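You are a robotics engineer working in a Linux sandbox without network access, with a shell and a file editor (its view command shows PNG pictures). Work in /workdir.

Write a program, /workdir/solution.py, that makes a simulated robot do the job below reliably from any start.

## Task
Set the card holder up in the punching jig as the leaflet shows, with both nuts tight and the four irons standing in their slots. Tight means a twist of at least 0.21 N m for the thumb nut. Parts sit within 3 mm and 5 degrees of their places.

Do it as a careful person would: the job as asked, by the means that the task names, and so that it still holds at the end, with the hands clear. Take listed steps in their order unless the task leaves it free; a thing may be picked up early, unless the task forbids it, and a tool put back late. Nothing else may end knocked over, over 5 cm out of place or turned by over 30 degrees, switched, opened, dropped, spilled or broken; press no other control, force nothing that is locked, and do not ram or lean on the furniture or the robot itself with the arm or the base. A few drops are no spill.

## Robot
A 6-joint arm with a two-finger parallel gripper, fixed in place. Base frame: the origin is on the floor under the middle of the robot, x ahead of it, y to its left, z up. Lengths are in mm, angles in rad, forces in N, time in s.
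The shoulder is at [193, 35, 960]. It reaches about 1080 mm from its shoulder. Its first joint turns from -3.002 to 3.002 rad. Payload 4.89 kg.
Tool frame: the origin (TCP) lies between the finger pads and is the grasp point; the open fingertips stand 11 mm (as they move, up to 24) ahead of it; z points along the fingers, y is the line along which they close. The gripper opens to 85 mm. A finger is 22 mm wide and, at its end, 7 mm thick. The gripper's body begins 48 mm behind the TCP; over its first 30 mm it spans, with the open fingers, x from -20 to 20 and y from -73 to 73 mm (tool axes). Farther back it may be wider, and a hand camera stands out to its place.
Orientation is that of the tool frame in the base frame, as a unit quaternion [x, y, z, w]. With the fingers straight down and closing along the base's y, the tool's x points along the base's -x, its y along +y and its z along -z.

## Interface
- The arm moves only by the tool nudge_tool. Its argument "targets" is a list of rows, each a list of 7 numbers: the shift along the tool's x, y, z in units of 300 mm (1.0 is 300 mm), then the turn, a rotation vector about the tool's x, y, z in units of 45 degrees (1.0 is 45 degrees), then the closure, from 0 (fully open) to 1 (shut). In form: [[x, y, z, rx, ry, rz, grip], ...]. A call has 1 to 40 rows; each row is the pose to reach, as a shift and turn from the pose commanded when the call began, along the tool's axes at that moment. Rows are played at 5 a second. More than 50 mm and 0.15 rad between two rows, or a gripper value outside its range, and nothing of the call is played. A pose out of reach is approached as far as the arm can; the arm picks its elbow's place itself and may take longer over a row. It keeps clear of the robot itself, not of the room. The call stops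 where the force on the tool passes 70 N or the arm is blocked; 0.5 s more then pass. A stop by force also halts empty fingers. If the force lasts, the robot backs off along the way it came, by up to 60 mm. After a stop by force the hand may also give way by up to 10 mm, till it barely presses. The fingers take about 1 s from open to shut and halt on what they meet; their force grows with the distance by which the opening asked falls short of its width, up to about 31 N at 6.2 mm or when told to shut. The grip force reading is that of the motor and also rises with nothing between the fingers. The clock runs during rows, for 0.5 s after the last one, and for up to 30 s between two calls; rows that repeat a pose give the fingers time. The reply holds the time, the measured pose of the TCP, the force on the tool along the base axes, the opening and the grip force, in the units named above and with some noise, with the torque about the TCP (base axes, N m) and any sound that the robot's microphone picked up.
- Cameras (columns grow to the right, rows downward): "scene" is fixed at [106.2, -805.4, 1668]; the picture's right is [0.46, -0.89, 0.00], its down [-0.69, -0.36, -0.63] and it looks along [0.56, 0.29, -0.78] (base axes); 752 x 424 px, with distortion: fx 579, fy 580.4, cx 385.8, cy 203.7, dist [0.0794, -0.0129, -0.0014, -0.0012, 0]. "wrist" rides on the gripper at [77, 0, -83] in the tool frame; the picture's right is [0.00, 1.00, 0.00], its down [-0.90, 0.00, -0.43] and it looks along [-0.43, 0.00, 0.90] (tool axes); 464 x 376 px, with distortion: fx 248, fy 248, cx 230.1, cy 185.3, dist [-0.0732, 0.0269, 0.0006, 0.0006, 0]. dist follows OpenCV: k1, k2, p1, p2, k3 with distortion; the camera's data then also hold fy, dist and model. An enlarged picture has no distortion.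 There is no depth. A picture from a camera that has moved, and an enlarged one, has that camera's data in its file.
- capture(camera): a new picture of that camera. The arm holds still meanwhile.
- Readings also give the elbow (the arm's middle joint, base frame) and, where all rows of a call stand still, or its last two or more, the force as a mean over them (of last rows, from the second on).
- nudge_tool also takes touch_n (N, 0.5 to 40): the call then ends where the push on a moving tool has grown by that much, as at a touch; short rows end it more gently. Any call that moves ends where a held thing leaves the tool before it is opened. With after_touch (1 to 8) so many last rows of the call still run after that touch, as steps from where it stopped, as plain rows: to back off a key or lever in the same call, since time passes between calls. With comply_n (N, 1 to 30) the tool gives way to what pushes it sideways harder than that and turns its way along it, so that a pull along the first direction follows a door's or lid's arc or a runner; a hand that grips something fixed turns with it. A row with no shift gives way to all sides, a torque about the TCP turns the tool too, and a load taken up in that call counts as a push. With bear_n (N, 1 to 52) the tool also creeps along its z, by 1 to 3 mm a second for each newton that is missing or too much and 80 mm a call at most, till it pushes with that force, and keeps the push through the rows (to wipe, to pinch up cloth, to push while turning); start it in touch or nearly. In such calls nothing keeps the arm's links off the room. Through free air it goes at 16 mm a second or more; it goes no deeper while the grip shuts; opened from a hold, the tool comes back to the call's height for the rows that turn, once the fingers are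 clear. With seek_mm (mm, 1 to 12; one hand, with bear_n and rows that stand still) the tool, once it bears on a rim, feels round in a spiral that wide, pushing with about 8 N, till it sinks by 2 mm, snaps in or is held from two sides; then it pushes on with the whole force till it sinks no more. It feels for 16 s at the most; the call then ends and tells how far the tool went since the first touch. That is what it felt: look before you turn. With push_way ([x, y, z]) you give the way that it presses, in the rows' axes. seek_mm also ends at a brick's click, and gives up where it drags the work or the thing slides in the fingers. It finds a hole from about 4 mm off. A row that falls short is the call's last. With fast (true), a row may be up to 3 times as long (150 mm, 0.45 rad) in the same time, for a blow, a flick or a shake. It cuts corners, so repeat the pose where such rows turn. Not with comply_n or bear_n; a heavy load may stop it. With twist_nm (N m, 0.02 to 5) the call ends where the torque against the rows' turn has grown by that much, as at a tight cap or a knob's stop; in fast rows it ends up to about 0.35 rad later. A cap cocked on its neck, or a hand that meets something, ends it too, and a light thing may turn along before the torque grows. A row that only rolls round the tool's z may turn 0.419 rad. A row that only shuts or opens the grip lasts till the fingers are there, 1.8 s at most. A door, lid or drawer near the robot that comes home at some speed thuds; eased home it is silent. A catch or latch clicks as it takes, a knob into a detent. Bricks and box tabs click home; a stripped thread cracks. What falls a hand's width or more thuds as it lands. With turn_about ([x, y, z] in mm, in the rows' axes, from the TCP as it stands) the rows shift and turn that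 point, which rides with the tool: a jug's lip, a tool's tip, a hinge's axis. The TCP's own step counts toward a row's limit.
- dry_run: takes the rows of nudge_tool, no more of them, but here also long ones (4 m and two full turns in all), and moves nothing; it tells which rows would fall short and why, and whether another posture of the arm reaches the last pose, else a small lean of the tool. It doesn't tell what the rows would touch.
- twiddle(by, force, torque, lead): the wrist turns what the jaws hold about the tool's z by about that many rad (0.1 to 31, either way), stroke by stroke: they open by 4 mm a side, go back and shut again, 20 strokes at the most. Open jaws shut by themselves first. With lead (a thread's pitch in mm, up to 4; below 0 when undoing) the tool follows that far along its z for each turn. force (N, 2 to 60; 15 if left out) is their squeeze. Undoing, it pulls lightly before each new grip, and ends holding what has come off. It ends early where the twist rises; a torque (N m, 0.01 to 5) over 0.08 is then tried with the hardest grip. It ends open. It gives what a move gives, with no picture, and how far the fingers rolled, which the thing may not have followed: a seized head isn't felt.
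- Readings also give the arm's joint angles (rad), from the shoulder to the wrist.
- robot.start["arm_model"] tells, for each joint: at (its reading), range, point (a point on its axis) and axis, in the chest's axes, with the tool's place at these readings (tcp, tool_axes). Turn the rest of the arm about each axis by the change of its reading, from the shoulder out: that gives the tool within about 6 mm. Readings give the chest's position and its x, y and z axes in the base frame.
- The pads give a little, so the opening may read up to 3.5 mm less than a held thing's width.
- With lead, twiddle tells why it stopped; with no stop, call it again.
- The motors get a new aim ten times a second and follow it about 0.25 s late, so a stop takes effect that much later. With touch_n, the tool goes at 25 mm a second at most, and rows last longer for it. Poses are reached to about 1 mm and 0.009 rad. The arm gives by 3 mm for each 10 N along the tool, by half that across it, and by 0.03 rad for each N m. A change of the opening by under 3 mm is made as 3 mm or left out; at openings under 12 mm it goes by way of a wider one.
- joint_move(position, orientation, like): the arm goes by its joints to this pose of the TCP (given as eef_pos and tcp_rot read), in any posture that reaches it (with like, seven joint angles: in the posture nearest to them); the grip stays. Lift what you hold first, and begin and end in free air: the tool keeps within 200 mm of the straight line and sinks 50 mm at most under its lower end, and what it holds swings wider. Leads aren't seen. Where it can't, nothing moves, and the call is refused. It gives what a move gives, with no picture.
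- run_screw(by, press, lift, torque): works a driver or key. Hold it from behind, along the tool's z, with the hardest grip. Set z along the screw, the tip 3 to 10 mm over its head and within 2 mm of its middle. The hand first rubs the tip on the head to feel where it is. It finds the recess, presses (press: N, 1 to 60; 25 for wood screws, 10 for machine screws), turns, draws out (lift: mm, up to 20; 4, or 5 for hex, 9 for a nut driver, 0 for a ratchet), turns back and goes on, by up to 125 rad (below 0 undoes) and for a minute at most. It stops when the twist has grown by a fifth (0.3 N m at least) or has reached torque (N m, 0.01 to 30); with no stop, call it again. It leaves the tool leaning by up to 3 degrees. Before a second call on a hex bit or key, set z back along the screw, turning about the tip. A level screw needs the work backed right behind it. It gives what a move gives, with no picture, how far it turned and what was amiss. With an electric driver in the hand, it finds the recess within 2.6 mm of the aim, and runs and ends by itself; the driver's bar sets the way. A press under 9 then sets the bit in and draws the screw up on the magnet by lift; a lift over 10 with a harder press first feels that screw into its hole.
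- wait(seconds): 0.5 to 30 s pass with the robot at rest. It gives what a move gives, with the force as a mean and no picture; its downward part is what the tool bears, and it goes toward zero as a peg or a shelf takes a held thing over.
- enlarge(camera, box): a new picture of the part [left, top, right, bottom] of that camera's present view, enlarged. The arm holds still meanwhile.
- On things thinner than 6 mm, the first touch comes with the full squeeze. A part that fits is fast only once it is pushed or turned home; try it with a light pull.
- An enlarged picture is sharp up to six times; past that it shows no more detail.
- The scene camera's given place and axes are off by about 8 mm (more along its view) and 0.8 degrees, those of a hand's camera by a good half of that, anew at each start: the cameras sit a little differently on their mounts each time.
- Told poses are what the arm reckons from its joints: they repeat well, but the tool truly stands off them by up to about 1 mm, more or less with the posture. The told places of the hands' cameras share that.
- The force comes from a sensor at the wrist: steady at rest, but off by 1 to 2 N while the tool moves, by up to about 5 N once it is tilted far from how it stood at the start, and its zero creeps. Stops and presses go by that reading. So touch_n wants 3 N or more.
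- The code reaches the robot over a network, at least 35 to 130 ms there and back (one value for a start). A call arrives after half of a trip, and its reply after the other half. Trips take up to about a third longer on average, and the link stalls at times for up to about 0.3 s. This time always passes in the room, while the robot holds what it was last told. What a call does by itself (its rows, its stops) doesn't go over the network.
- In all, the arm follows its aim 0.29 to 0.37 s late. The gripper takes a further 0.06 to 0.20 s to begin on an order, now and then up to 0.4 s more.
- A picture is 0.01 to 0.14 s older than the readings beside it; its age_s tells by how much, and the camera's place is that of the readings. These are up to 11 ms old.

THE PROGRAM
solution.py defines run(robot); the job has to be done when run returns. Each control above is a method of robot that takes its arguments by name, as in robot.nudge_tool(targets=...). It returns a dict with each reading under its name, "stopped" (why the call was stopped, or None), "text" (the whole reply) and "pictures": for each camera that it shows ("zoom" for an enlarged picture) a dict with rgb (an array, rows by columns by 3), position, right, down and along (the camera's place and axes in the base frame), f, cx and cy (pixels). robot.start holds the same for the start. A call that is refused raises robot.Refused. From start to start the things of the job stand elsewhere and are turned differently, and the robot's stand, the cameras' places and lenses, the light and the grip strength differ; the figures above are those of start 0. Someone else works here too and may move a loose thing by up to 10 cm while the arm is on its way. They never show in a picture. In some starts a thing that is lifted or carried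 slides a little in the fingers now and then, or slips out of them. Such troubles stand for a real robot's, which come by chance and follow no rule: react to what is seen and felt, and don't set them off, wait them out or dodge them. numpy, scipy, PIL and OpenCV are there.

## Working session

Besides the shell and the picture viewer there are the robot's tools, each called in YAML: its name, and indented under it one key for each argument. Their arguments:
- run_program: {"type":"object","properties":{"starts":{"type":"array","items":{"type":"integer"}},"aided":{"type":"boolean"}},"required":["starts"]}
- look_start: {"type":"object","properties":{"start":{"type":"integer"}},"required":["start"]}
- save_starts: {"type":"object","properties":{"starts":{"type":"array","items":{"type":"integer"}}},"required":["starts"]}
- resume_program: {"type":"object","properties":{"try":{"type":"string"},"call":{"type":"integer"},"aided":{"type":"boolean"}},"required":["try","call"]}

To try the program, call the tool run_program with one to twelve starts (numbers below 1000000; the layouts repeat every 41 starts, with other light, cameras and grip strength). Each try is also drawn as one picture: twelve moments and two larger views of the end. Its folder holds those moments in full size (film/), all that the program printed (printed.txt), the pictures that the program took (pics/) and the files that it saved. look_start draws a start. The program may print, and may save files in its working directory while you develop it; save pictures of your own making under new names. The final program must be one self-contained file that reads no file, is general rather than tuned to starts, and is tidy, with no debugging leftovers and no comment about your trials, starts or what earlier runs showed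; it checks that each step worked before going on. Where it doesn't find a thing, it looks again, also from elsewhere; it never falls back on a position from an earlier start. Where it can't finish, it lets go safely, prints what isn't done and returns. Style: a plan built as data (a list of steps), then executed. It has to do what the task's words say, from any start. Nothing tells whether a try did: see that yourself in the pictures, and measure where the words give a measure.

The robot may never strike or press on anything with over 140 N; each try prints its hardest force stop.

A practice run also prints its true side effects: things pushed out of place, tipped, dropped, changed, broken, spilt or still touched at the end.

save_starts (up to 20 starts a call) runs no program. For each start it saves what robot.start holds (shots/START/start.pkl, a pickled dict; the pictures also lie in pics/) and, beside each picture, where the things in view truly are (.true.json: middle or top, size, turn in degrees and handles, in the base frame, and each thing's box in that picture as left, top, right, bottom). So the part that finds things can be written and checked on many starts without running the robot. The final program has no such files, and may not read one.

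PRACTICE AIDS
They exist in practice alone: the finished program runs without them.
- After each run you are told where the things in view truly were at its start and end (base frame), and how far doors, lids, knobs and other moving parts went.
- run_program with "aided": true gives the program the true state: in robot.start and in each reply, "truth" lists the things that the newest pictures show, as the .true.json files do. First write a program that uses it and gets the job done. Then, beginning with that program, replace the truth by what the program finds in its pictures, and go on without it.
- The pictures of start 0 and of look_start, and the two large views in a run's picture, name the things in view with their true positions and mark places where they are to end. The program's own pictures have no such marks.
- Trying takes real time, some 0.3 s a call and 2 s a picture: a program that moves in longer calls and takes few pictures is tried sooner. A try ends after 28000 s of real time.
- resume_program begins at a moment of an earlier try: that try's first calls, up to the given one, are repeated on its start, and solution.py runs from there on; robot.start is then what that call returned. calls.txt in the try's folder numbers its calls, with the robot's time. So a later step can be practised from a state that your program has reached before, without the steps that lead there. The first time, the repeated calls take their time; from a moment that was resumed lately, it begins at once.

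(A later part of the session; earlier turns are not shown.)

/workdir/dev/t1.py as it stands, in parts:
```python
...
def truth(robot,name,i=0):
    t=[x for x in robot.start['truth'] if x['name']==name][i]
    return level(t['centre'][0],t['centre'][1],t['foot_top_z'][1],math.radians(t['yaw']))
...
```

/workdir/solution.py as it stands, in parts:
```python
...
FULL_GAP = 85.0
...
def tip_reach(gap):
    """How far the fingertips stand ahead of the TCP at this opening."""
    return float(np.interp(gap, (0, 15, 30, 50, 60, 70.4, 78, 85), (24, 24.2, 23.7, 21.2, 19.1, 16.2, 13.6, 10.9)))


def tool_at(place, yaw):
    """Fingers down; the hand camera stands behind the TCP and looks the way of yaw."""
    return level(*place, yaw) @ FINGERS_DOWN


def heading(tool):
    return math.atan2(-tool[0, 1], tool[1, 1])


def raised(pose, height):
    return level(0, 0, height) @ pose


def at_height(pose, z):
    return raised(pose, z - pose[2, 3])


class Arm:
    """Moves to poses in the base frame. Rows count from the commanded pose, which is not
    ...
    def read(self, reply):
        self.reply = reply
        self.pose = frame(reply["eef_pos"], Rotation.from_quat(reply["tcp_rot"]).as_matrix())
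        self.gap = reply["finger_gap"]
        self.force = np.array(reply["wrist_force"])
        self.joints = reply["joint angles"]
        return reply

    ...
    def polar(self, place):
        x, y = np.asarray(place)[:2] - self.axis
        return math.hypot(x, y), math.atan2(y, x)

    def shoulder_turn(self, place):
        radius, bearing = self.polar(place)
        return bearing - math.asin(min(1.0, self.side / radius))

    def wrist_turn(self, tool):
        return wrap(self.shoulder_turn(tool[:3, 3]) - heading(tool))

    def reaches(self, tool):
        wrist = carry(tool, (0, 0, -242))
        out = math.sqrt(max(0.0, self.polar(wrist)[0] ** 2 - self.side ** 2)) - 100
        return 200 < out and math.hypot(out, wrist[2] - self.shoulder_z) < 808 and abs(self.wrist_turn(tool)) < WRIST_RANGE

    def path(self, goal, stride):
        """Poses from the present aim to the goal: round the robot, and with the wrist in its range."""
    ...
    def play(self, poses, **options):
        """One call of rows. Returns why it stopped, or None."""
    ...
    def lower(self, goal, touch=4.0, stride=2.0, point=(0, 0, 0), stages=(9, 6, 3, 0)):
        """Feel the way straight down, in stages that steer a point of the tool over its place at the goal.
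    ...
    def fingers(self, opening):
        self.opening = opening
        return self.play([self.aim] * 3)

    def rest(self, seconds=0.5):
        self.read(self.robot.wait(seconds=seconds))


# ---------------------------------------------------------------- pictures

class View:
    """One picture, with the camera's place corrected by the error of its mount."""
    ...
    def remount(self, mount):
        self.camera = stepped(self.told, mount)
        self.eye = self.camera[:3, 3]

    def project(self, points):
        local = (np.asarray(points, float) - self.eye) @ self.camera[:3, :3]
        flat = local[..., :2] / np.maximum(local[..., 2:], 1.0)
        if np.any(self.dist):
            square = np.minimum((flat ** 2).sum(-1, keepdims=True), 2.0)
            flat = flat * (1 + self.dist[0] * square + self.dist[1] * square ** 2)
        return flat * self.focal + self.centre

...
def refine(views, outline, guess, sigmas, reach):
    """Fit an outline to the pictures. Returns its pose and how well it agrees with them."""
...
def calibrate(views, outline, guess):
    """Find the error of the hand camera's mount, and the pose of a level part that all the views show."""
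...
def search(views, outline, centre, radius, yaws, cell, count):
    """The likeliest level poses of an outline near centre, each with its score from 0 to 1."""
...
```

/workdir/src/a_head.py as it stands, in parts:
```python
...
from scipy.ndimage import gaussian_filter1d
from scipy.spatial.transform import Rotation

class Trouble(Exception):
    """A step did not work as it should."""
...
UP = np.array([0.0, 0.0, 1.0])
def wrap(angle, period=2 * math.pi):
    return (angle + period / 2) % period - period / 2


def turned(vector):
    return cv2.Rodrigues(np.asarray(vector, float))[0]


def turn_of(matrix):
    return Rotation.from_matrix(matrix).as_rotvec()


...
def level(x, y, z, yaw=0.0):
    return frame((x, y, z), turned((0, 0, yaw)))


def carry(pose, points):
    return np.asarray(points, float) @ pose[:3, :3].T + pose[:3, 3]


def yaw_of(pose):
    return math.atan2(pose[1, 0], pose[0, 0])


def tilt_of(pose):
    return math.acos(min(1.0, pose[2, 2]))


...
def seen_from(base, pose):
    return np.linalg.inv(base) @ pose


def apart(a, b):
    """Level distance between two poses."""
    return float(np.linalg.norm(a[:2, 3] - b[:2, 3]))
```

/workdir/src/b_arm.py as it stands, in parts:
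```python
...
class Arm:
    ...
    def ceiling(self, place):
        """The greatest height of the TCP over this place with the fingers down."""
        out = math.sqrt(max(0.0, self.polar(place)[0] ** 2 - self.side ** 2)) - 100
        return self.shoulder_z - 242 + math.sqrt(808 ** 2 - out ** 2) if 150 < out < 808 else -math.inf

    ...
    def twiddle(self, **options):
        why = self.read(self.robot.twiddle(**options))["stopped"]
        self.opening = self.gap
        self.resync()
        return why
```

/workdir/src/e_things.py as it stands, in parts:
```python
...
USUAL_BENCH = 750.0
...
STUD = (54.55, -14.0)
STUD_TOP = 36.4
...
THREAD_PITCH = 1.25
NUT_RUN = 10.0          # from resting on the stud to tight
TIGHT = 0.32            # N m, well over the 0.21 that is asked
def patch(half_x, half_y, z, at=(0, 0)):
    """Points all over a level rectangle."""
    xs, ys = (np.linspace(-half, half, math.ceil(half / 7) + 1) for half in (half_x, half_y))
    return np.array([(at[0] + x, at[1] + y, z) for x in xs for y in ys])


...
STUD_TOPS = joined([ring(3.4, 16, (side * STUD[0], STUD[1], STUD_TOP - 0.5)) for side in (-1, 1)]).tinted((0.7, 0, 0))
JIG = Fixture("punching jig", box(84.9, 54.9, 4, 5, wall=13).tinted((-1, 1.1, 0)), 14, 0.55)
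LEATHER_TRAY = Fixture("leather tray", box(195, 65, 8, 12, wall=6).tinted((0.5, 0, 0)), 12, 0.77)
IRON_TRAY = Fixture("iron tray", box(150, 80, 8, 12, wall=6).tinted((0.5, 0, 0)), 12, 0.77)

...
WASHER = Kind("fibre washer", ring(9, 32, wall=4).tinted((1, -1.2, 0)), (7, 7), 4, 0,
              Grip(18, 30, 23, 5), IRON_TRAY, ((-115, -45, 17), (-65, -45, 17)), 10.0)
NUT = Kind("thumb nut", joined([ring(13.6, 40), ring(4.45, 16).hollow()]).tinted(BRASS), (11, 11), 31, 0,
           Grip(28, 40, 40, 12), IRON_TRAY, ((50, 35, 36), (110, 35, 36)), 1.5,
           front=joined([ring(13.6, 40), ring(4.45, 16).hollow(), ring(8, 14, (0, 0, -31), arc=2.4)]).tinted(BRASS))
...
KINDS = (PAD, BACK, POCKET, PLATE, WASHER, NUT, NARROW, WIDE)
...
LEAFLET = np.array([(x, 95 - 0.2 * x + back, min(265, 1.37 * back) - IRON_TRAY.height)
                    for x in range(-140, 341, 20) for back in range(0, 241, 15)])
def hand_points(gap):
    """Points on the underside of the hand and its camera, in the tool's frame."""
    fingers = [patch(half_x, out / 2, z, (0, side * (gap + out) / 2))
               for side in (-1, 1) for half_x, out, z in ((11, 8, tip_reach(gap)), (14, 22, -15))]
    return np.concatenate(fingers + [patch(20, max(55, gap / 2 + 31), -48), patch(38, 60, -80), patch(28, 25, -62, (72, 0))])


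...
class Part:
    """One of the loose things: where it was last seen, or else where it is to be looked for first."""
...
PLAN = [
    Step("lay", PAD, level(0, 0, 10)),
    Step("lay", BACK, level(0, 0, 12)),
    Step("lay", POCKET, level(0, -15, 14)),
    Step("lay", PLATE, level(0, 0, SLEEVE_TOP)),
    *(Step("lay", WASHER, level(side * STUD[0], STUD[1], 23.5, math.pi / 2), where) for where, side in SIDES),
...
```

```bash
cd /workdir && sed -i 's/box(195, 65, 8, 12, wall=6)/box(194.3, 64.3, 8, 12, wall=12)/; s/box(150, 80, 8, 12, wall=6)/box(149.3, 79.3, 8, 12, wall=12)/' src/e_things.py && cat > src/f_bench.py <<'E'


# ---------------------------------------------------------------- at the bench

SEEN = 0.3          # the least agreement at which an outline counts as seen


class Bench:
    """What is known of the bench, and moving and looking over it."""

    def __init__(self, robot):
        self.robot, self.arm = robot, Arm(robot)
        self.lens, self.lens_tool = View(robot.start["pictures"]["wrist"]), self.arm.pose
        self.mount = np.zeros(6)
        self.table = USUAL_BENCH
        self.places = {}
        self.leaflet = np.zeros((0, 3))
        self.loose = []
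        self.seated = []
        self.held, self.hold = None, None       # the part in the fingers, and its pose in the tool's frame

    # -------- moving

    def obstacles(self, but=None):
        """Points on the tops of all that stands on the bench."""
        tops = [self.leaflet] + [carry(part.pose, part.kind.top()) for part in self.loose if part is not but]
        if JIG in self.places:
            jig = self.places[JIG]
            tops += [carry(jig, [(side * STUD[0], STUD[1], STUD_TOP) for side in (-1, 1)])]
            tops += [carry(jig @ step.seat, step.kind.top()) for step in self.seated]
        return np.concatenate(tops)

    def clearance(self, tool, gap, tops):
        hand = carry(tool, hand_points(gap))
        return float(np.maximum(cdist(hand[:, :2], tops[:, :2]) - 5, hand[:, 2:] - tops[:, 2]).min())

    def safe_height(self, tools):
        """The least height of the TCP at which the hand and its load pass over everything along these poses."""
        points, tops = hand_points(max(self.arm.gap, self.arm.opening)), self.obstacles()
        if self.held:
            points = np.concatenate([points, carry(self.hold, self.held.kind.foot())])
        height = -math.inf
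        for tool in tools:
            hand = carry(at_height(tool, 0), points)
            under = np.where(cdist(hand[:, :2], tops[:, :2]) < 17, tops[:, 2], -math.inf).max(1, initial=self.table + 34)
            height = max(height, (under + 10 - hand[:, 2]).max())
        return height

    def move(self, *goals, **options):
        why = self.arm.move(*goals, **options)
        if why:
            raise Trouble(f"the arm stopped: {why}")

    def travel(self, goal):
        """Go up, over everything, and down to the goal or to the least safe height over it."""
        arm = self.arm
        goal = at_height(goal, max(goal[2, 3], self.safe_height([goal])))
        way = arm.path(goal, 15)
        height = min([self.safe_height([arm.aim] + way)] + [arm.ceiling(tool[:3, 3]) for tool in way])
        goal = at_height(goal, min(goal[2, 3], arm.ceiling(goal[:3, 3])))
        if goal[2, 3] < self.table:
            raise Trouble("the place is out of reach")
        if arm.aim[2, 3] < height - 1:
            self.move(at_height(arm.aim, height), stride=20)
        self.move(at_height(goal, max(height, goal[2, 3])), stride=30 if self.held else 40)
        if goal[2, 3] < height - 1:
            self.move(goal, stride=20)

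    def overlook(self, place, height, turn=0.0):
        """Hold the camera over a place, or as near to that as the arm reaches, and take a picture."""
        arm = self.arm
        radius, bearing = arm.polar(place)
        spots = [(*(arm.axis + r * np.array([math.cos(bearing), math.sin(bearing)])), self.table + height)
                 for r in np.arange(max(radius, 380), 370, -10)]
        spot = next(spot for spot in spots if spot[2] < arm.ceiling(spot))
        self.travel(tool_at(spot, arm.shoulder_turn(spot) + turn))
        return self.look()

    # -------- looking

    def look(self, points=None, margin=0.0):
        """A picture from the hand camera, enlarged on these points."""
        size = np.array(self.lens.rgb.shape[1::-1])
        centre, half = size / 2, size / 2
        if points is not None:
            self.lens.remount(self.mount)
            points = np.concatenate([points + shift for shift in patch(margin, margin, 0)])
            pixels = self.lens.project(carry(self.lens_tool @ np.linalg.inv(self.arm.pose), points))
            low, high = pixels.min(0) - 6, pixels.max(0) + 6
            half = half / np.clip((size / (high - low)).min(), 1, 6)
            centre = np.clip((low + high) / 2, half, size - half)
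        reply = self.robot.enlarge(camera="wrist", box=[int(edge) for edge in np.r_[centre - half, centre + half]])
        return View(reply["pictures"]["zoom"], self.mount)

    def sightings(self, view, fixture, centre, radius, cell):
        place = np.array([*centre[:2], self.table + fixture.height])
        return search([view], fixture.outline, place, radius, np.arange(0, math.pi, 0.04), cell, 2)

    def find_fixtures(self, wanted):
        """Follow up what the scene camera shows with the hand camera; with no lead, look from elsewhere.
        Returns the hand camera's picture of each."""
        arm, found, visited = self.arm, {}, []
        scene, bearing = View(self.robot.capture(camera="scene")["pictures"]["scene"]), arm.polar(arm.pose[:3, 3])[1]
        swings = [0.5, -0.5, 1.0, -1.0, 1.5, -1.5, 2.0, -2.0]
        while swings:
            leads = [(score - fixture.score, pose[:3, 3]) for fixture in wanted if fixture not in found
                     for pose, score in self.sightings(scene, fixture, arm.axis, 1000, 5)
                     if score > fixture.score and all(np.linalg.norm(pose[:2, 3] - spot[:2]) > 60 for spot in visited)]
            if leads:
                spot = max(leads, key=lambda lead: lead[0])[1]
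            else:
                way = bearing + swings.pop(0)
                spot = arm.axis + 620 * np.array([math.cos(way), math.sin(way)])
            visited.append(spot)
            view = self.overlook(spot, 310)
            for fixture in set(wanted) - set(found):
                pose, score = self.sightings(view, fixture, arm.pose[:2, 3], 330, 3)[0]
                pose, share = refine([view], fixture.outline, pose, (5, 5, 15, 0, 0, 0.05), 8)
                if score > fixture.score and share > 0.6:
                    self.places[fixture], found[fixture], bearing = pose, view, arm.polar(pose[:3, 3])[1]
            if len(found) == len(wanted):
                return found
            scene = View(self.robot.capture(camera="scene")["pictures"]["scene"])
        raise Trouble("not found: " + ", ".join(fixture.name for fixture in wanted if fixture not in found))

    def note_tray(self, tray, view):
        """Fit the tray, tell its front from its back by what it keeps, and list its parts."""
        view.remount(self.mount)
        pose = refine([view], tray.outline, at_height(self.places[tray], self.table + tray.height), (5, 5, 0, 0, 0, 0.05), 10)[0]

        def stock(pose):
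            return [Part(kind, pose @ level(x, y, z - tray.height)) for kind in KINDS if kind.tray is tray for x, y, z in kind.homes]

        def evidence(pose):
            return sum(search([view], part.kind.outline, part.pose[:3, 3], 10, yaw_of(pose) + np.array([-0.05, 0, 0.05]), 1.5, 1)[0][1]
                       for part in stock(pose))

        self.places[tray] = max((pose, pose @ level(0, 0, 0, math.pi)), key=evidence)
        self.loose = [part for part in self.loose if part.kind.tray is not tray] + stock(self.places[tray])

    def feel_jig(self):
        """The height of the jig's top, by a light touch in its middle."""
        arm, jig = self.arm, self.places[JIG]
        arm.opening = 0
        self.travel(tool_at(jig[:3, 3], arm.shoulder_turn(jig[:3, 3])))
        self.move(at_height(arm.aim, jig[2, 3] + tip_reach(0) + 20), stride=4, touch_n=4)
        if not arm.move(raised(arm.aim, -45), stride=1.5, touch_n=3):
            raise Trouble("the jig was not felt")
        top = arm.pose[2, 3] - tip_reach(0)
        arm.opening = 0
        self.move(raised(arm.aim, 50), stride=20)
        arm.opening = FULL_GAP
        return top

    def survey(self):
        """Find the jig and the trays, and set the hand camera right by the jig."""
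        arm, views = self.arm, []
        sights = self.find_fixtures((JIG, LEATHER_TRAY, IRON_TRAY))
        for tray in (LEATHER_TRAY, IRON_TRAY):
            self.note_tray(tray, sights[tray])
        self.leaflet = carry(self.places[IRON_TRAY], LEAFLET)
        jig = self.places[JIG]
        for turn, ahead, aside, height in ((0, -15, 85, 190), (0, -15, -85, 190), (1.3, -15, 0, 150), (-2.2, -15, 0, 150),
                                           (-1.1, -40, 0, 130), (0, -15, 0, 100)):
            self.travel(tool_at(jig[:3, 3] + height * UP, arm.shoulder_turn(jig[:3, 3]) + turn) @ level(-ahead, aside, 0))
            views.append(self.look(carry(jig, JIG.outline.points), 12))
        self.mount, self.places[JIG], share = calibrate(views, JIG.outline, jig)
        if share < 0.6:
            raise Trouble("the jig did not stay where it was seen")
        self.mount, jig, _ = calibrate(views, JIG.outline, at_height(self.places[JIG], self.feel_jig()))
        self.places[JIG] = max((jig, jig @ level(0, 0, 0, math.pi)),
                               key=lambda pose: refine(views, STUD_TOPS, pose, (1, 1, 1, 0, 0, 0.01), 1.5)[1])
        self.table = jig[2, 3] - JIG.height
        for tray in (LEATHER_TRAY, IRON_TRAY):
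            self.note_tray(tray, sights[tray])

    def follow_jig(self):
        """Look at the jig from here, or else from above. Returns how far it has moved."""
        was, sigmas = self.places[JIG], (3, 3, 0, 0, 0, 0.03)
        pose, share = locate([self.look(carry(was, JIG.outline.points), 10)], JIG.outline, was, sigmas, 20, 0.2)
        for turn in (0, 1.2, -1.2):
            if share < (SEEN if apart(pose, was) > 2 else 0.15):
                pose, share = locate([self.overlook(was[:3, 3], 260, turn)], JIG.outline, was, sigmas, 140, 1.5)
        if share < 0.15:
            raise Trouble("the jig is not to be seen")
        self.places[JIG] = pose
        return apart(pose, was) + 85 * abs(wrap(yaw_of(pose) - yaw_of(was)))

    def hunt(self, part):
        """Look all round for a part that is not where it was."""
        raise Trouble(f"the {part.kind.name} is not to be found")
E
cat > src/g_work.py <<'E'


# ---------------------------------------------------------------- the work

class Worker(Bench):
    """The steps of the plan."""

    def tool_for(self, kind, pose, yaw):
        """Where the tool stands to hold an upright part, with the hand turned to this yaw."""
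        grip = kind.grip
        return tool_at(carry(pose, (0, grip.offset, 0)) + (tip_reach(grip.width) - grip.depth) * UP, yaw)

    def unease(self, tool, gap, tops, sweep=(0,)):
        """Small for a pose with room round the hand and with the wrist near its middle."""
        tools = [tool @ level(0, 0, 0, turn) for turn in sweep]
        room = min(self.clearance(each, gap, tops) for each in tools)
        return 100 * (not self.arm.reaches(tool)) + 0.5 * max(0, 16 - room) + 0.2 * max(abs(self.arm.wrist_turn(each)) for each in tools) ** 2

    def landing(self, step, hold):
        """The easiest pose of the tool that puts a part, held so, on its seat. Returns its unease too."""
        seat, sweep = self.places[JIG] @ step.seat, (-1.2, 0, 1.2) if step.kind is NUT else (0,)
        tops = np.concatenate([self.leaflet] + [carry(part.pose, part.kind.top()) for part in self.loose])
        seats = [seat @ level(0, 0, 0, turn) for turn in np.arange(0, 6, step.kind.period or math.pi)]
        return min(((self.unease(each @ np.linalg.inv(hold), step.kind.grip.release, tops, sweep), each) for each in seats), key=lambda pair: pair[0])

    def best_grasp(self, part, step):
        kind, tops = part.kind, self.obstacles(but=part)

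        def unease(tool):
            hold = seen_from(tool, part.pose if kind.period else level(*part.pose[:3, 3], heading(tool)))
            return self.unease(tool, kind.grip.opening, tops) + self.landing(step, hold)[0] + 0.1 * abs(wrap(heading(tool) - heading(self.arm.aim)))

        turns = np.arange(0, 6.2, math.pi if kind.period else math.pi / 12)
        return min((self.tool_for(kind, part.pose, yaw_of(part.pose) + kind.grip.turn + turn) for turn in turns), key=unease)

    def approach(self, part, step):
        """Hover over the part and see it. Returns the tool's pose for the grasp."""
        kind = part.kind
        for _ in range(5):
            tool = self.best_grasp(part, step)
            self.arm.opening = kind.grip.opening
            hover = raised(tool, kind.grip.depth + 32)
            self.travel(hover)
            if self.arm.aim[2, 3] > hover[2, 3] + 1 and self.clearance(hover, kind.grip.opening, self.obstacles(but=part)) > 8:
                self.move(hover, stride=8, touch_n=5)
            view = self.look(carry(part.pose, kind.outline.points), 8)
            pose, share = locate([view], kind.outline, part.pose, (3, 3, 0.4, 0, 0, 0.04 if kind.period else 0), 14, 0.2 if kind.period else 0)
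            if share < 0.45:
                self.hunt(part)
                continue
            turn, shift, part.pose = wrap(yaw_of(pose) - yaw_of(part.pose)), apart(pose, part.pose), pose
            if shift < 8:
                return self.tool_for(kind, pose, heading(tool) + turn)
        raise Trouble(f"the {kind.name} does not stay in sight")

    def grips(self, kind):
        return abs(self.arm.gap - kind.grip.width + 1) < 3.2

    def take(self, step):
        arm, kind, grip = self.arm, step.kind, step.kind.grip
        part = next(part for part in self.loose if part.kind is kind)
        tool = self.approach(part, step)
        if arm.lower(tool, touch=6, stride=4):
            raise Trouble(f"the fingers met something on their way down to the {kind.name}")
        arm.fingers(max(0.0, grip.width - grip.squeeze))
        if not self.grips(kind):
            raise Trouble(f"the fingers missed the {kind.name}")
        self.loose.remove(part)
        self.held = part
        self.hold = seen_from(arm.pose, part.pose if kind.period else level(*part.pose[:3, 3], heading(arm.pose)))
        self.move(raised(arm.aim, 32), stride=10)

    def see_held(self):
        """Measure how the part sits in the fingers."""
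        kind, guess = self.held.kind, self.arm.pose @ self.hold
        outline = kind.front or kind.outline
        views = [self.look(carry(guess, outline.points), 6)]
        tilt = 0.004 if kind is WASHER else 0.03
        pose, share = locate(views, outline, guess, (2, 1, 1, tilt / 3, tilt, 0.03 if kind.period and not kind.front else 0), 0, 0)
        if not self.grips(kind) or share < 0.15:
            raise Trouble(f"the {kind.name} is not in the fingers as it should be")
        self.hold = seen_from(self.arm.pose, pose)

    def lead_in(self, step):
        """How far over its seat a part first meets its guides."""
        return step.kind.guide + step.kind.height - step.seat[2, 3]

    def bring(self, step):
        """Hold the part just over its guides. Returns the tool's pose that puts it on its seat."""
        arm, lead = self.arm, self.lead_in(step)

        def goal():
            seat, pose = self.landing(step, self.hold)[1], arm.pose @ self.hold
            if tilt_of(pose) < 0.02:
                foot = carry(pose, (0, 0, -step.kind.height))
                pose = level(*(foot + step.kind.height * UP), yaw_of(pose))
            return seat @ np.linalg.inv(pose) @ arm.pose

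        for _ in range(4):
            self.travel(raised(goal(), lead + 10))
            if self.follow_jig() < 4 and apart(arm.pose, goal()) < 8:
                break
        else:
            raise Trouble("the jig does not stay in its place")
        if arm.aim[2, 3] > goal()[2, 3] + lead + 25:
            self.see_held()
            self.move(at_height(goal(), arm.aim[2, 3]), stride=10)
            self.move(raised(goal(), lead + 12), stride=5, touch_n=5)
            self.follow_jig()
        self.see_held()
        return goal()

    def insert(self, step, goal, push):
        """Lower the part onto its guides and down them. Returns how far over its seat it came to rest."""
        arm = self.arm
        why = arm.lower(raised(goal, self.lead_in(step) + 1.5), point=carry(self.hold, (0, 0, -step.kind.height)))
        if not why:
            arm.move(at_height(arm.aim, goal[2, 3] - 2.5), stride=1.5, touch_n=push)
        if not self.grips(step.kind):
            raise Trouble(f"the {step.kind.name} has left the fingers")
        return arm.pose[2, 3] - goal[2, 3]

    def seat(self, step):
        """Fetch the part, unless it is in hand, and put it on its seat. The fingers still hold it."""
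        if not self.held:
            self.take(step)
        for push in (4, 5, 6, 8):
            short = self.insert(step, self.bring(step), push)
            if short < step.kind.slack:
                return
            self.move(raised(self.arm.aim, max(0, self.lead_in(step) - short) + 8), stride=5)
        raise Trouble(f"the {step.kind.name} does not go onto its seat")

    def let_go(self):
        arm, part = self.arm, self.held
        part.pose = arm.pose @ self.hold
        arm.fingers(part.kind.grip.release)
        self.held = None
        self.loose.insert(0, part)
        return part

    def confirm(self, step, part):
        """Lift the open hand off the part and see that it sits in its place."""
        arm, kind = self.arm, step.kind
        self.move(raised(arm.aim, kind.grip.depth + 32), stride=15)
        self.follow_jig()
        seat = self.places[JIG] @ step.seat
        view = self.look(carry(seat, kind.outline.points), 8)
        pose, share = locate([view], kind.outline, seat, (3, 3, 0.6, 0, 0, 0.03 if kind.period else 0), 10, 0)
        off = seen_from(seat, pose)
        if share < SEEN or apart(pose, seat) > (8 if kind.front and kind.period else 2) or abs(yaw_of(off)) > (0.2 if kind.front else 0.05):
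            raise Trouble(f"the {kind.name} does not sit in its place")
        self.loose.remove(part)
        self.seated.append(step)

    def lay(self, step):
        self.seat(step)
        self.confirm(step, self.let_go())

    # -------- the nuts

    def reach_nut(self, step, rise):
        """Put the open fingers round a nut that stands about so far over its seat. Returns how far it does."""
        arm = self.arm
        arm.opening = NUT.grip.opening
        seat = raised(self.landing(step, seen_from(self.tool_for(NUT, step.seat, yaw_of(step.seat)), step.seat))[1], rise)
        tool = self.tool_for(NUT, seat, yaw_of(seat))
        if apart(arm.aim, tool) > 3:
            self.travel(raised(tool, 30))
        else:
            self.move(raised(arm.aim, 30), raised(tool, 30), stride=15)
        was = self.places[JIG]
        if self.follow_jig() > 8:
            raise Trouble("the jig has moved")
        seat = self.places[JIG] @ seen_from(was, seat)
        pose, share = refine([self.look(carry(seat, NUT.outline.points), 8)], NUT.outline, seat, (0.3, 0.3, 4, 0, 0, 0), 3)
        if share < SEEN:
            raise Trouble("the nut is not on its stud")
        if arm.lower(self.tool_for(NUT, at_height(seat, pose[2, 3]), yaw_of(seat)), touch=6, stride=4):
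            raise Trouble("the fingers met something on their way down to the nut")
        return rise + pose[2, 3] - seat[2, 3]

    def run_down(self, step, rise):
        """Turn the nut between the fingers down its stud until it is tight."""
        for _ in range(8):
            why = self.arm.twiddle(by=5 * math.pi, force=15, torque=TIGHT, lead=THREAD_PITCH)
            if why and "torque" in why:
                return
            rise = self.reach_nut(step, max(0.0, rise - 2.5 * THREAD_PITCH))
        raise Trouble("the nut does not come tight")

    def screw_on(self, step):
        self.seat(replace(step, seat=raised(step.seat, NUT_RUN)))
        part = self.let_go()
        self.arm.rest()
        self.run_down(step, NUT_RUN - 2.5)
        self.confirm(step, part)

    def tighten(self, step):
        """Twist the nut until it answers with the full torque."""
        arm = self.arm
        for _ in range(4):
            if self.reach_nut(step, 0.0) > 2:
                raise Trouble("the nut stands too high")
            arm.fingers(0)
            why = arm.play([arm.aim @ level(0, 0, 0, 0.02 * k) for k in range(1, 31)], twist_nm=TIGHT)
            arm.fingers(NUT.grip.opening)
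            if why and "torque" in why:
                return self.move(raised(arm.aim, 30), stride=15)
        raise Trouble("the nut does not come tight")

    # -------- the plan

    def recover(self):
        """Get the hand free after a step went wrong."""
        arm = self.arm
        if self.held and not self.grips(self.held.kind):
            self.let_go()
        if not self.held and arm.opening < arm.gap + 1:
            arm.fingers(min(FULL_GAP, arm.gap + 8))
        arm.move(raised(arm.aim, 40), stride=10)

    def perform(self, step):
        action = {"lay": self.lay, "stand": self.lay, "screw on": self.screw_on, "tighten": self.tighten}[step.action]
        for _ in range(TRIES):
            try:
                return action(step)
            except Trouble as trouble:
                print(f"{step}: {trouble}")
                self.recover()
        raise Trouble(f"could not {step}")

    def withdraw(self):
        arm = self.arm
        arm.move(at_height(arm.aim, min(self.table + 250, arm.ceiling(arm.aim[:3, 3]))), stride=20)


TRIES = 3


def run(robot):
    worker, steps = Worker(robot), list(PLAN)
    try:
        worker.survey()
        while steps:
            worker.perform(steps[0])
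            steps.pop(0)
    except Trouble as trouble:
        print(f"Stopped: {trouble}. Not done: " + "; ".join(map(str, steps)))
    worker.withdraw()
E
sed -i 's/^from scipy.spatial.transform import Rotation/from scipy.spatial.distance import cdist\nfrom scipy.spatial.transform import Rotation/' src/a_head.py
cat > dev/hook.py <<'E'


# ================= dev hook
import pickle, time, sys
_LOG=open('log.txt','w',buffering=1)
def show(p): return '[%.1f %.1f %.1f y%.1f t%.1f]'%(*p[:3,3],math.degrees(yaw_of(p)),math.degrees(tilt_of(p)))
class Proxy:
    def __init__(s,r): s.r=r; s.start=r.start; s.Refused=r.Refused; s.n=0; s.truth={}; s.t=0; s.pic=0
    def __getattr__(s,name):
        def call(**k):
            rep=getattr(s.r,name)(**k); s.n+=1; s.t=rep.get('time',s.t)
            why=rep.get('stopped')
            if why and "row's line" not in why: log('   STOP',name,why[:150])
            snd=[l for l in rep['text'].split('\n') if 'sound' in l.lower() or 'heard' in l.lower() or 'microphone' in l.lower()]
            if snd: log('   SOUND',snd[0][:120])
            if rep.get('truth'):
                s.last=rep['truth']
                for t in rep['truth']:
                    same=s.truth.setdefault(t['name'],[]); c=np.array(t['centre'])
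                    if not any(np.linalg.norm(c-o)<2.5 for o in same):
                        if len(same)>=(2 if any(w in t['name'] for w in('washer','nut','stitching')) else 1) and name in('enlarge','capture') and not(W[0] and W[0].held and W[0].held.kind.name==t['name']): log('   TRUTH',t['name'],t['centre'],t['yaw'],t.get('tilt'))
                        same.append(c)
            return rep
        return call
P=[None]; W=[None]
def log(*a): print('%3d %4.0fs'%(P[0].n,P[0].t),*a,file=_LOG)
def true_near(name,pose,h):
    c=carry(pose,(0,0,-h/2)); L=[t for t in getattr(P[0],'last',[]) if t['name']==name]
    if not L: return ''
    t=min(L,key=lambda t:np.linalg.norm(c-t['centre']))
    return 'true d=%s dyaw=%.0f tilt=%s'%(np.round(np.r_[t['centre'][:2]-c[:2],t['foot_top_z'][0]-c[2]+h/2],1),wrap(t['yaw']-math.degrees(yaw_of(pose)),180),t.get('tilt'))
def wrapm(cls,name,after):
    f=getattr(cls,name)
    def g(s,*a,**k):
        pre=None if getattr(s,'hold',None) is None else s.hold.copy()
        r=f(s,*a,**k); after(s,a,r,pre); return r
    setattr(cls,name,g)
_refine=refine; _locate=locate; LAST=[0]
def locate(*a):
    r=_locate(*a); LAST[0]=r[1]; LAST.append(r[0]); return r
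wrapm(Bench,'find_fixtures',lambda s,a,r,p:log('fixtures',*[show(x) for x in s.places.values()]))
wrapm(Bench,'survey',lambda s,a,r,p:log('survey',np.round(s.mount,3),*[f.name[:4]+show(x) for f,x in s.places.items()],true_near(JIG.name,s.places[JIG],14)))
wrapm(Bench,'follow_jig',lambda s,a,r,p:log(' jig moved %.1f share %.2f'%(r,LAST[0])) if r>.7 or LAST[0]<.35 else None)
wrapm(Worker,'approach',lambda s,a,r,p:log(' found',show(a[0].pose),'%.2f'%LAST[0],true_near(a[0].kind.name,a[0].pose,a[0].kind.height),'wrist %.1f'%s.arm.wrist_turn(r)))
wrapm(Worker,'see_held',lambda s,a,r,p:log(' held',show(seen_from(p,s.hold)),'%.2f'%LAST[0],'gap',s.arm.gap,true_near(s.held.kind.name,s.arm.pose@s.hold,s.held.kind.height)))
wrapm(Worker,'insert',lambda s,a,r,p:log(' insert short %.1f'%r,np.round((s.arm.pose-a[1])[:2,3],1),s.arm.force))
wrapm(Worker,'confirm',lambda s,a,r,p:log(' placed',show(seen_from(s.places[JIG]@a[0].seat,LAST[-1])),'%.2f'%LAST[0]))
wrapm(Worker,'reach_nut',lambda s,a,r,p:log(' nut rise %.1f (thought %.1f)'%(r,a[1]),'wrist %.1f'%s.arm.joints[6]))
_perform=Worker.perform
def perform(s,step):
    KI={k:i for i,k in enumerate(KINDS)}
    st=dict(mount=s.mount,table=s.table,places={f.name:p for f,p in s.places.items()},leaflet=s.leaflet,loose=[(KI[p.kind],p.pose) for p in s.loose],seated=[PLAN.index(x) for x in s.seated],step=PLAN.index(step),call=P[0].n,model=P[0].start['arm_model'],lens={**P[0].start['pictures']['wrist'],'rgb':None},lens_tool=s.lens_tool,opening=s.arm.opening)
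    pickle.dump(st,open('state%d.pkl'%PLAN.index(step),'wb'))
    log('STEP',PLAN.index(step),step,'(real %.0fs)'%(time.time()-T0)); return _perform(s,step)
Worker.perform=perform
_print=print
def print(*a,**k):
    if 'file' not in k: log('PRINT',*a)
    _print(*a,**k)
_run=run; _init=Bench.__init__; T0=time.time()
RESUME=None
def init(s,robot):
    W[0]=s
    if RESUME:
        st=pickle.loads(RESUME); robot.start['arm_model']=st['model']; robot.start['pictures']={'wrist':{**st['lens'],'rgb':np.zeros((376,464,3),np.uint8)}}
    _init(s,robot)
    if RESUME:
        s.mount,s.table,s.leaflet,s.lens_tool=st['mount'],st['table'],st['leaflet'],st['lens_tool']; s.arm.opening=st['opening']
        s.places={f:st['places'][f.name] for f in (JIG,LEATHER_TRAY,IRON_TRAY)}; s.loose=[Part(KINDS[i],p) for i,p in st['loose']]; s.seated=[PLAN[i] for i in st['seated']]
        P[0].n=st['call']; s.survey=lambda:None; FIRST[0]=st['step']
Bench.__init__=init
FIRST=[0]; ONLY=None
_perform2=Worker.perform
def perform2(s,step):
    i=PLAN.index(step)
    if i<FIRST[0] or (ONLY is not None and i not in ONLY): return
    return _perform2(s,step)
Worker.perform=perform2
def run(robot):
    P[0]=Proxy(robot); _run(P[0]); log('END real %.0fs'%(time.time()-T0))
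E
cat > dev/mk.py <<'E'
"""mk.py [final] [resume=DIR:STEP] [only=python-expr] [extra=file]"""
import sys,glob,pickle
o=dict(a.split('=',1) if '=' in a else (a,1) for a in sys.argv[1:])
s=''.join(open(f).read() for f in sorted(glob.glob('/workdir/src/[a-z]_*.py')))
if 'final' not in o:
    s+=open('/workdir/dev/hook.py').read()
    if 'resume' in o:
        d,k=o['resume'].split(':'); b=open(f'/workdir/runs/{d}/state{k}.pkl','rb').read(); s+='RESUME=%r\n'%b; print('resume at call',pickle.loads(b)['call'])
    if 'only' in o: s+='ONLY=%s\n'%o['only']
    if 'extra' in o: s+=open(o['extra']).read()
open('/workdir/solution.py','w').write(s); compile(s,'solution.py','exec')
E
python3 dev/mk.py
```

```text
(no output)
```

run_program:
  starts: [0]
  aided: true

```text
start 0: the program ran to its end; ended at 652 s after 336 calls; force stops 0; side effects: none; picture: runs/015_start0/film.png
truly, at the start (base frame, mm): punching jig middle [775.0, -340.0, 775.0], turned -5.0 degrees; punching pad middle [693.0, 76.0, 760.0], turned -98.0 degrees; tan back panel middle [671.0, -47.0, 764.0], turned -102.0 degrees; brown pocket panel middle [649.0, -170.0, 764.0], turned -97.0 degrees; clear guide plate middle [650.0, -535.0, 779.0], turned -87.0 degrees; fibre washer middle [573.0, -493.0, 765.0], turned -87.0 degrees; fibre washer middle [576.0, -543.0, 765.0], turned -87.0 degrees; narrow stitching iron middle [578.0, -683.0, 807.0], turned -87.0 degrees; narrow stitching iron middle [574.0, -593.0, 807.0], turned -87.0 degrees; wide stitching iron middle [580.0, -728.0, 807.0], turned -87.0 degrees; wide stitching iron middle [576.0, -638.0, 807.0], turned -87.0 degrees; thumb nut middle [661.0, -654.0, 770.0], turned -87.0 degrees; thumb nut middle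 [664.0, -714.0, 770.0], turned -87.0 degrees
truly, at the end (base frame, mm): punching jig middle [775.0, -340.0, 775.0], turned -5.0 degrees; punching pad middle [775.0, -340.0, 769.0], turned 175.0 degrees; tan back panel middle [775.0, -340.0, 775.0], turned -5.0 degrees; brown pocket panel middle [773.0, -355.0, 777.0], turned -5.0 degrees; clear guide plate middle [775.0, -340.0, 798.0], turned -5.0 degrees; fibre washer middle [719.0, -349.0, 785.0], turned -125.0 degrees; fibre washer middle [828.0, -359.0, 787.0], turned -110.0 degrees; narrow stitching iron middle [578.0, -683.0, 807.0], turned -87.0 degrees; narrow stitching iron middle [574.0, -593.0, 807.0], turned -87.0 degrees; wide stitching iron middle [580.0, -728.0, 807.0], turned -87.0 degrees; wide stitching iron middle [576.0, -638.0, 807.0], turned -87.0 degrees; thumb nut middle [719.0, -349.0, 803.0], turned -158.0 degrees; thumb nut middle [664.0, -714.0, 770.0], turned -87.0 degrees; iron tray middle [624.0, -606.0, 765.0], turned -87.0 degrees; tape backing scrap middle [988.0, -451.0, 750.0], its own corners [[972.0, -449.0, 750.0], [973.0, -458.0, 750.0], [1002.0, -453.0, 750.0], [1000.0, -446.0, 750.0]], 100% lying open; leather tray middle [671.0, -47.0, 756.0], turned -100.0 degrees
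lay the right fibre washer: the fibre washer does not go onto its seat
solution.py:95: RuntimeWarning: invalid value encountered in matmul
  return level(0, 0, height) @ pose
screw on the right thumb nut: the place is out of reach
screw on the right thumb nut: the place is out of reach
screw on the right thumb nut: the place is out of reach
Stopped: could not screw on the right thumb nut. Not done: screw on the right thumb nut; tighten the left thumb nut; tighten the right thumb nut; stand the left narrow stitching iron; stand the right narrow stitching iron; stand the left wide stitching iron; stand the right wide stitching iron
```

```bash
cd /workdir; cat $(ls -d runs/*_start0 | tail -1)/log.txt | cut -c1-200
```

```text
 13   22s fixtures [767.9 -344.2 763.6 y174.9 t0.0] [665.8 -54.6 761.9 y80.0 t0.0] [614.8 -607.7 767.0 y92.8 t0.0]
 30   56s survey [5.991e+00 5.755e+00 9.910e-01 4.000e-03 3.000e-03 2.000e-03] punc[776.4 -340.8 763.9 y-5.1 t0.0] leat[670.8 -48.5 761.9 y-100.0 t0.0] iron[622.6 -608.0 761.9 y-87.4 t0.0] true d=[-1.
 30   56s STEP 0 lay the punching pad (real 39s)
 32   60s  found [694.1 76.3 764.6 y-98.0 t0.0] 1.00 true d=[-1.1 -0.3  0.4] dyaw=-0 tilt=0 wrist -1.5
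 42   77s  held [-1.2 0.2 0.5 y0.1 t0.2] 0.92 gap 63.9 true d=[-2.2 -0.  -0.4] dyaw=-0 tilt=0
 45   87s  insert short 0.3 [ 0.3 -0.1] [-0.7  0.7  2.8]
 49   90s  placed [0.3 -0.2 0.3 y0.2 t0.0] 0.90
 49   90s STEP 1 lay the tan back panel (real 64s)
 51   94s  found [672.3 -48.3 765.3 y-102.0 t0.0] 0.97 true d=[-1.3  1.3 -0.3] dyaw=0 tilt=0 wrist 1.5
 65  115s  held [-0.2 -0.0 0.4 y0.5 t0.2] 0.78 gap 68.0 true d=[-2.  -0.3 -0.2] dyaw=-1 tilt=0
 73  129s  insert short 0.9 [-0.2 -0.2] [0.  0.1 1.1]
 77  132s  placed [0.2 0.1 0.4 y-0.1 t0.0] 0.93
 77  132s STEP 2 lay the brown pocket panel (real 99s)
 80  138s  found [650.7 -171.6 764.8 y-97.0 t0.0] 0.98 true d=[-1.7  1.6  0.2] dyaw=0 tilt=0 wrist 1.2
 94  158s  held [0.2 0.4 0.1 y-0.0 t0.5] 0.82 gap 31.3 true d=[-1.5  0.3  0.6] dyaw=0 tilt=0
 99  169s  insert short 1.9 [-0.2  0.2] [0.3 0.2 1.7]
103  172s  placed [-0.1 -0.2 -0.5 y-0.2 t0.0] 0.88
103  172s STEP 3 lay the clear guide plate (real 133s)
105  175s  found [652.1 -534.9 785.5 y-87.2 t0.0] 0.72 true d=[-2.1 -0.1 -2.4] dyaw=0 tilt=0 wrist -1.0
119  198s  jig moved 0.8 share 0.32
120  198s  held [0.3 -1.1 -0.0 y0.0 t0.2] 0.76 gap 20.1 true d=[-1.4 -0.6 -1.7] dyaw=-0 tilt=0
126  209s  insert short 0.3 [0.1 0. ] [0.1 0.1 1.4]
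130  213s  placed [0.2 0.3 -0.4 y0.1 t0.0] 0.85
130  213s STEP 4 lay the left fibre washer (real 168s)
133  220s  found [575.4 -494.8 766.5 y-87.4 t0.0] 1.00 true d=[-2.4  1.8  0.5] dyaw=0 tilt=0 wrist 0.0
146  240s  jig moved 0.8 share 0.55
147  240s  held [0.1 0.4 -1.2 y0.0 t0.0] 1.00 gap 18.0 true d=[-0.8  2.4  0.9] dyaw=-30 tilt=0
155  251s  insert short 13.8 [ 0.2 -0.6] [-0.5  0.1  0.5]
160  255s  held [0.1 -0.2 0.0 y-0.0 t0.0] 1.00 gap 18.0 true d=[-0.6  2.   1.8] dyaw=-30 tilt=0
166  266s  insert short 0.4 [-0.2 -0.9] [ 0.3 -0.5  1.4]
170  269s  placed [-0.8 -0.0 -0.4 y0.0 t0.0] 0.77
170  269s STEP 5 lay the right fibre washer (real 230s)
173  274s  found [577.3 -544.6 766.5 y-87.4 t0.0] 1.00 true d=[-1.3  1.6  0.5] dyaw=0 tilt=0 wrist 0.3
188  295s  held [0.6 0.2 -1.0 y-0.0 t0.0] 0.80 gap 17.2 true d=[-1.2  2.4  1.8] dyaw=-15 tilt=0
193  303s  insert short 14.0 [ 0.1 -0.7] [ 0.4 -0.7  0.6]
198  307s  held [0.1 0.2 -0.1 y0.0 t0.0] 0.73 gap 17.2 true d=[-1.4  2.6  1.6] dyaw=-15 tilt=0
206  319s  insert short 14.0 [ 0.3 -0.9] [-0.5 -0.5  0.9]
211  323s  held [0.1 -0.0 0.2 y0.0 t0.0] 0.80 gap 17.2 true d=[-0.4  2.1  1.6] dyaw=-15 tilt=1
215  330s  insert short 13.7 [ 0.  -1.2] [ 0.2 -0.4 -0.4]
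220  334s  held [0.1 -0.2 -0.5 y0.0 t0.0] 0.80 gap 17.2 true d=[-0.5  2.2  1.7] dyaw=-15 tilt=1
228  345s  insert short 14.7 [-0.4  0.7] [ 0.3 -0.1  1.2]
229  347s PRINT lay the right fibre washer: the fibre washer does not go onto its seat
233  350s  held [-0.1 0.1 0.3 y-0.0 t0.0] 0.80 gap 17.2 true d=[-0.7  2.5  1.5] dyaw=-15 tilt=1
237  357s  insert short 13.8 [-0.2 -0.7] [-0.3  0.   0.3]
242  361s  held [0.0 0.0 0.3 y0.0 t0.0] 0.73 gap 17.2 true d=[-1.3  2.6  0.9] dyaw=-15 tilt=1
246  368s  insert short 14.0 [-0.3 -0.9] [ 0.1 -0.4  0. ]
251  372s  held [-0.0 0.2 -0.1 y-0.0 t0.0] 0.73 gap 17.2 true d=[-0.6  2.1  1. ] dyaw=-15 tilt=1
259  384s  insert short 14.1 [-0.4 -0.8] [ 0.3 -0.5  0.1]
264  388s  held [-0.1 -0.1 -0.4 y-0.0 t0.0] 0.80 gap 17.2 true d=[-1.   2.3  1.3] dyaw=-15 tilt=1
268  396s  insert short 0.0 [ 0.1 -0.8] [-1.5 -2.6  5.2]
272  400s  placed [-1.0 -0.2 -0.5 y0.0 t0.0] 0.77
272  400s STEP 6 screw on the left thumb nut (real 421s)
276  408s  found [662.6 -655.0 786.2 y-87.4 t0.0] 0.90 true d=[-1.6  1.  -0.2] dyaw=0 tilt=0 wrist 0.3
290  430s  held [0.1 1.3 -0.3 y0.0 t1.9] 0.69 gap 27.2 true d=[-0.9  1.6  0. ] dyaw=-15 tilt=2
299  442s  insert short 0.7 [ 0.4 -0.4] [0.3 0.7 0. ]
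313  523s  nut rise 5.4 (thought 4.4) wrist 1.0
325  600s  nut rise 2.1 (thought 2.2) wrist 1.0
326  638s    STOP twiddle the twist at the wrist rose to the torque asked for
329  640s  placed [0.3 0.2 0.5 y-0.0 t0.0] 0.90
329  640s STEP 7 screw on the right thumb nut (real 736s)
329  640s PRINT screw on the right thumb nut: the place is out of reach
331  644s PRINT screw on the right thumb nut: the place is out of reach
333  647s PRINT screw on the right thumb nut: the place is out of reach
335  650s PRINT Stopped: could not screw on the right thumb nut. Not done: screw on the right thumb nut; tighten the left thumb nut; tighten the right thumb nut; stand the left narrow stitching iron; 
336  652s END real 742s
```

```bash
cd /workdir && cat > dev/x1.py <<'E'
def run(robot):
    P[0]=Proxy(robot); w=Worker(P[0]); a=w.arm; J=w.places[JIG]
    t=tool_at(carry(J,(54,-14,125)),heading(a.aim))
    w.travel(t)
    r,b=a.polar(t[:3,3]); R=turned((0,0,b))
    def rel(p): return np.round((p-t)[:3,3]@R,2)
    def rot(p): return np.round(1000*turn_of(p[:3,:3]@t[:3,:3].T)@R,1)
    def go(tag,dr,dt,dz,stride=1.5,**o):
        a.move(level(*(R@[dr,dt,dz]))@t,stride=stride,**o); log(tag,(dr,dt,dz),rel(a.pose),rot(a.pose),'aim',rel(a.aim))
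    for k in range(6): go('A',0,round(.4*k,1),0,touch_n=4)
    for k in range(5,-1,-1): go('B',0,round(.4*k,1),-2*(k%2),touch_n=4)
    for k in range(1,5): go('C',0,0,-4*k,touch_n=4)
    a.rest(2); log('rest',rel(a.pose))
    for k in range(3):
        go('D',0,0,0,stride=5); go('D',0,0,-16,touch_n=4)
    for d in (3,-3,3,-3):
        go('E',0,d,0,stride=5); go('E',0,0,-6,touch_n=4);go('E',0,0,-16,touch_n=4)
    for k in range(4): go('F',round(.4*k,1),0,-16-2*(k%2),touch_n=4)
    for k in range(3): go('G',0,0,0,stride=1); go('G',0,0,-16,stride=1)
    log(a.reply['text'])
    a.move(level(*(R@[400,0,50]))@t); log(a.reply['text'])
    p=a.pose; a.play([a.aim]*2); log(np.round((a.pose-p)[:3,3],1))
    a.move(t); log(rel(a.pose))
E
sed -i 's/a.move(level(\*(R@\[400,0,50\]))@t)/a.move(raised(t,150)); a.move(level(*(R@[200,0,150]))@t)/; s/a.move(t); log(rel(a.pose))/a.move(raised(t,150)); log(rel(a.pose))/' dev/x1.py; python3 dev/mk.py resume=015_start0:1 extra=dev/x1.py
```

```text
resume at call 49
```

resume_program:
  try: "015_start0"
  call: 49

```text
start 0: the program ran to its end; ended at 195 s after 50 calls; force stops 0; side effects: none; picture: runs/016_start0/film.png
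truly, at the start (base frame, mm): punching jig middle [775.0, -340.0, 775.0], turned -5.0 degrees; punching pad middle [693.0, 76.0, 760.0], turned -98.0 degrees; tan back panel middle [671.0, -47.0, 764.0], turned -102.0 degrees; brown pocket panel middle [649.0, -170.0, 764.0], turned -97.0 degrees; clear guide plate middle [650.0, -535.0, 779.0], turned -87.0 degrees; fibre washer middle [573.0, -493.0, 765.0], turned -87.0 degrees; fibre washer middle [576.0, -543.0, 765.0], turned -87.0 degrees; narrow stitching iron middle [578.0, -683.0, 807.0], turned -87.0 degrees; narrow stitching iron middle [574.0, -593.0, 807.0], turned -87.0 degrees; wide stitching iron middle [580.0, -728.0, 807.0], turned -87.0 degrees; wide stitching iron middle [576.0, -638.0, 807.0], turned -87.0 degrees; thumb nut middle [661.0, -654.0, 770.0], turned -87.0 degrees; thumb nut middle [664.0, -714.0, 770.0], turned -87.0 degrees
truly, at the end (base frame, mm): punching jig middle [775.0, -340.0, 775.0], turned -5.0 degrees; punching pad middle [775.0, -340.0, 769.0], turned 175.0 degrees; tan back panel middle [671.0, -47.0, 764.0], turned -102.0 degrees; brown pocket panel middle [649.0, -170.0, 764.0], turned -97.0 degrees; clear guide plate middle [650.0, -535.0, 779.0], turned -87.0 degrees; fibre washer middle [573.0, -493.0, 765.0], turned -87.0 degrees; fibre washer middle [576.0, -543.0, 765.0], turned -87.0 degrees; narrow stitching iron middle [578.0, -683.0, 807.0], turned -87.0 degrees; narrow stitching iron middle [574.0, -593.0, 807.0], turned -87.0 degrees; wide stitching iron middle [580.0, -728.0, 807.0], turned -87.0 degrees; wide stitching iron middle [576.0, -638.0, 807.0], turned -87.0 degrees; thumb nut middle [661.0, -654.0, 770.0], turned -87.0 degrees; thumb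 nut middle [664.0, -714.0, 770.0], turned -87.0 degrees; tape backing scrap middle [988.0, -451.0, 750.0], its own corners [[972.0, -449.0, 750.0], [973.0, -458.0, 750.0], [1002.0, -453.0, 750.0], [1000.0, -446.0, 750.0]], 100% lying open; pencil middle [1024.0, -438.0, 754.0], turned -176.0 degrees; leather card holder middle [1006.0, -232.0, 751.0], turned -69.0 degrees
```

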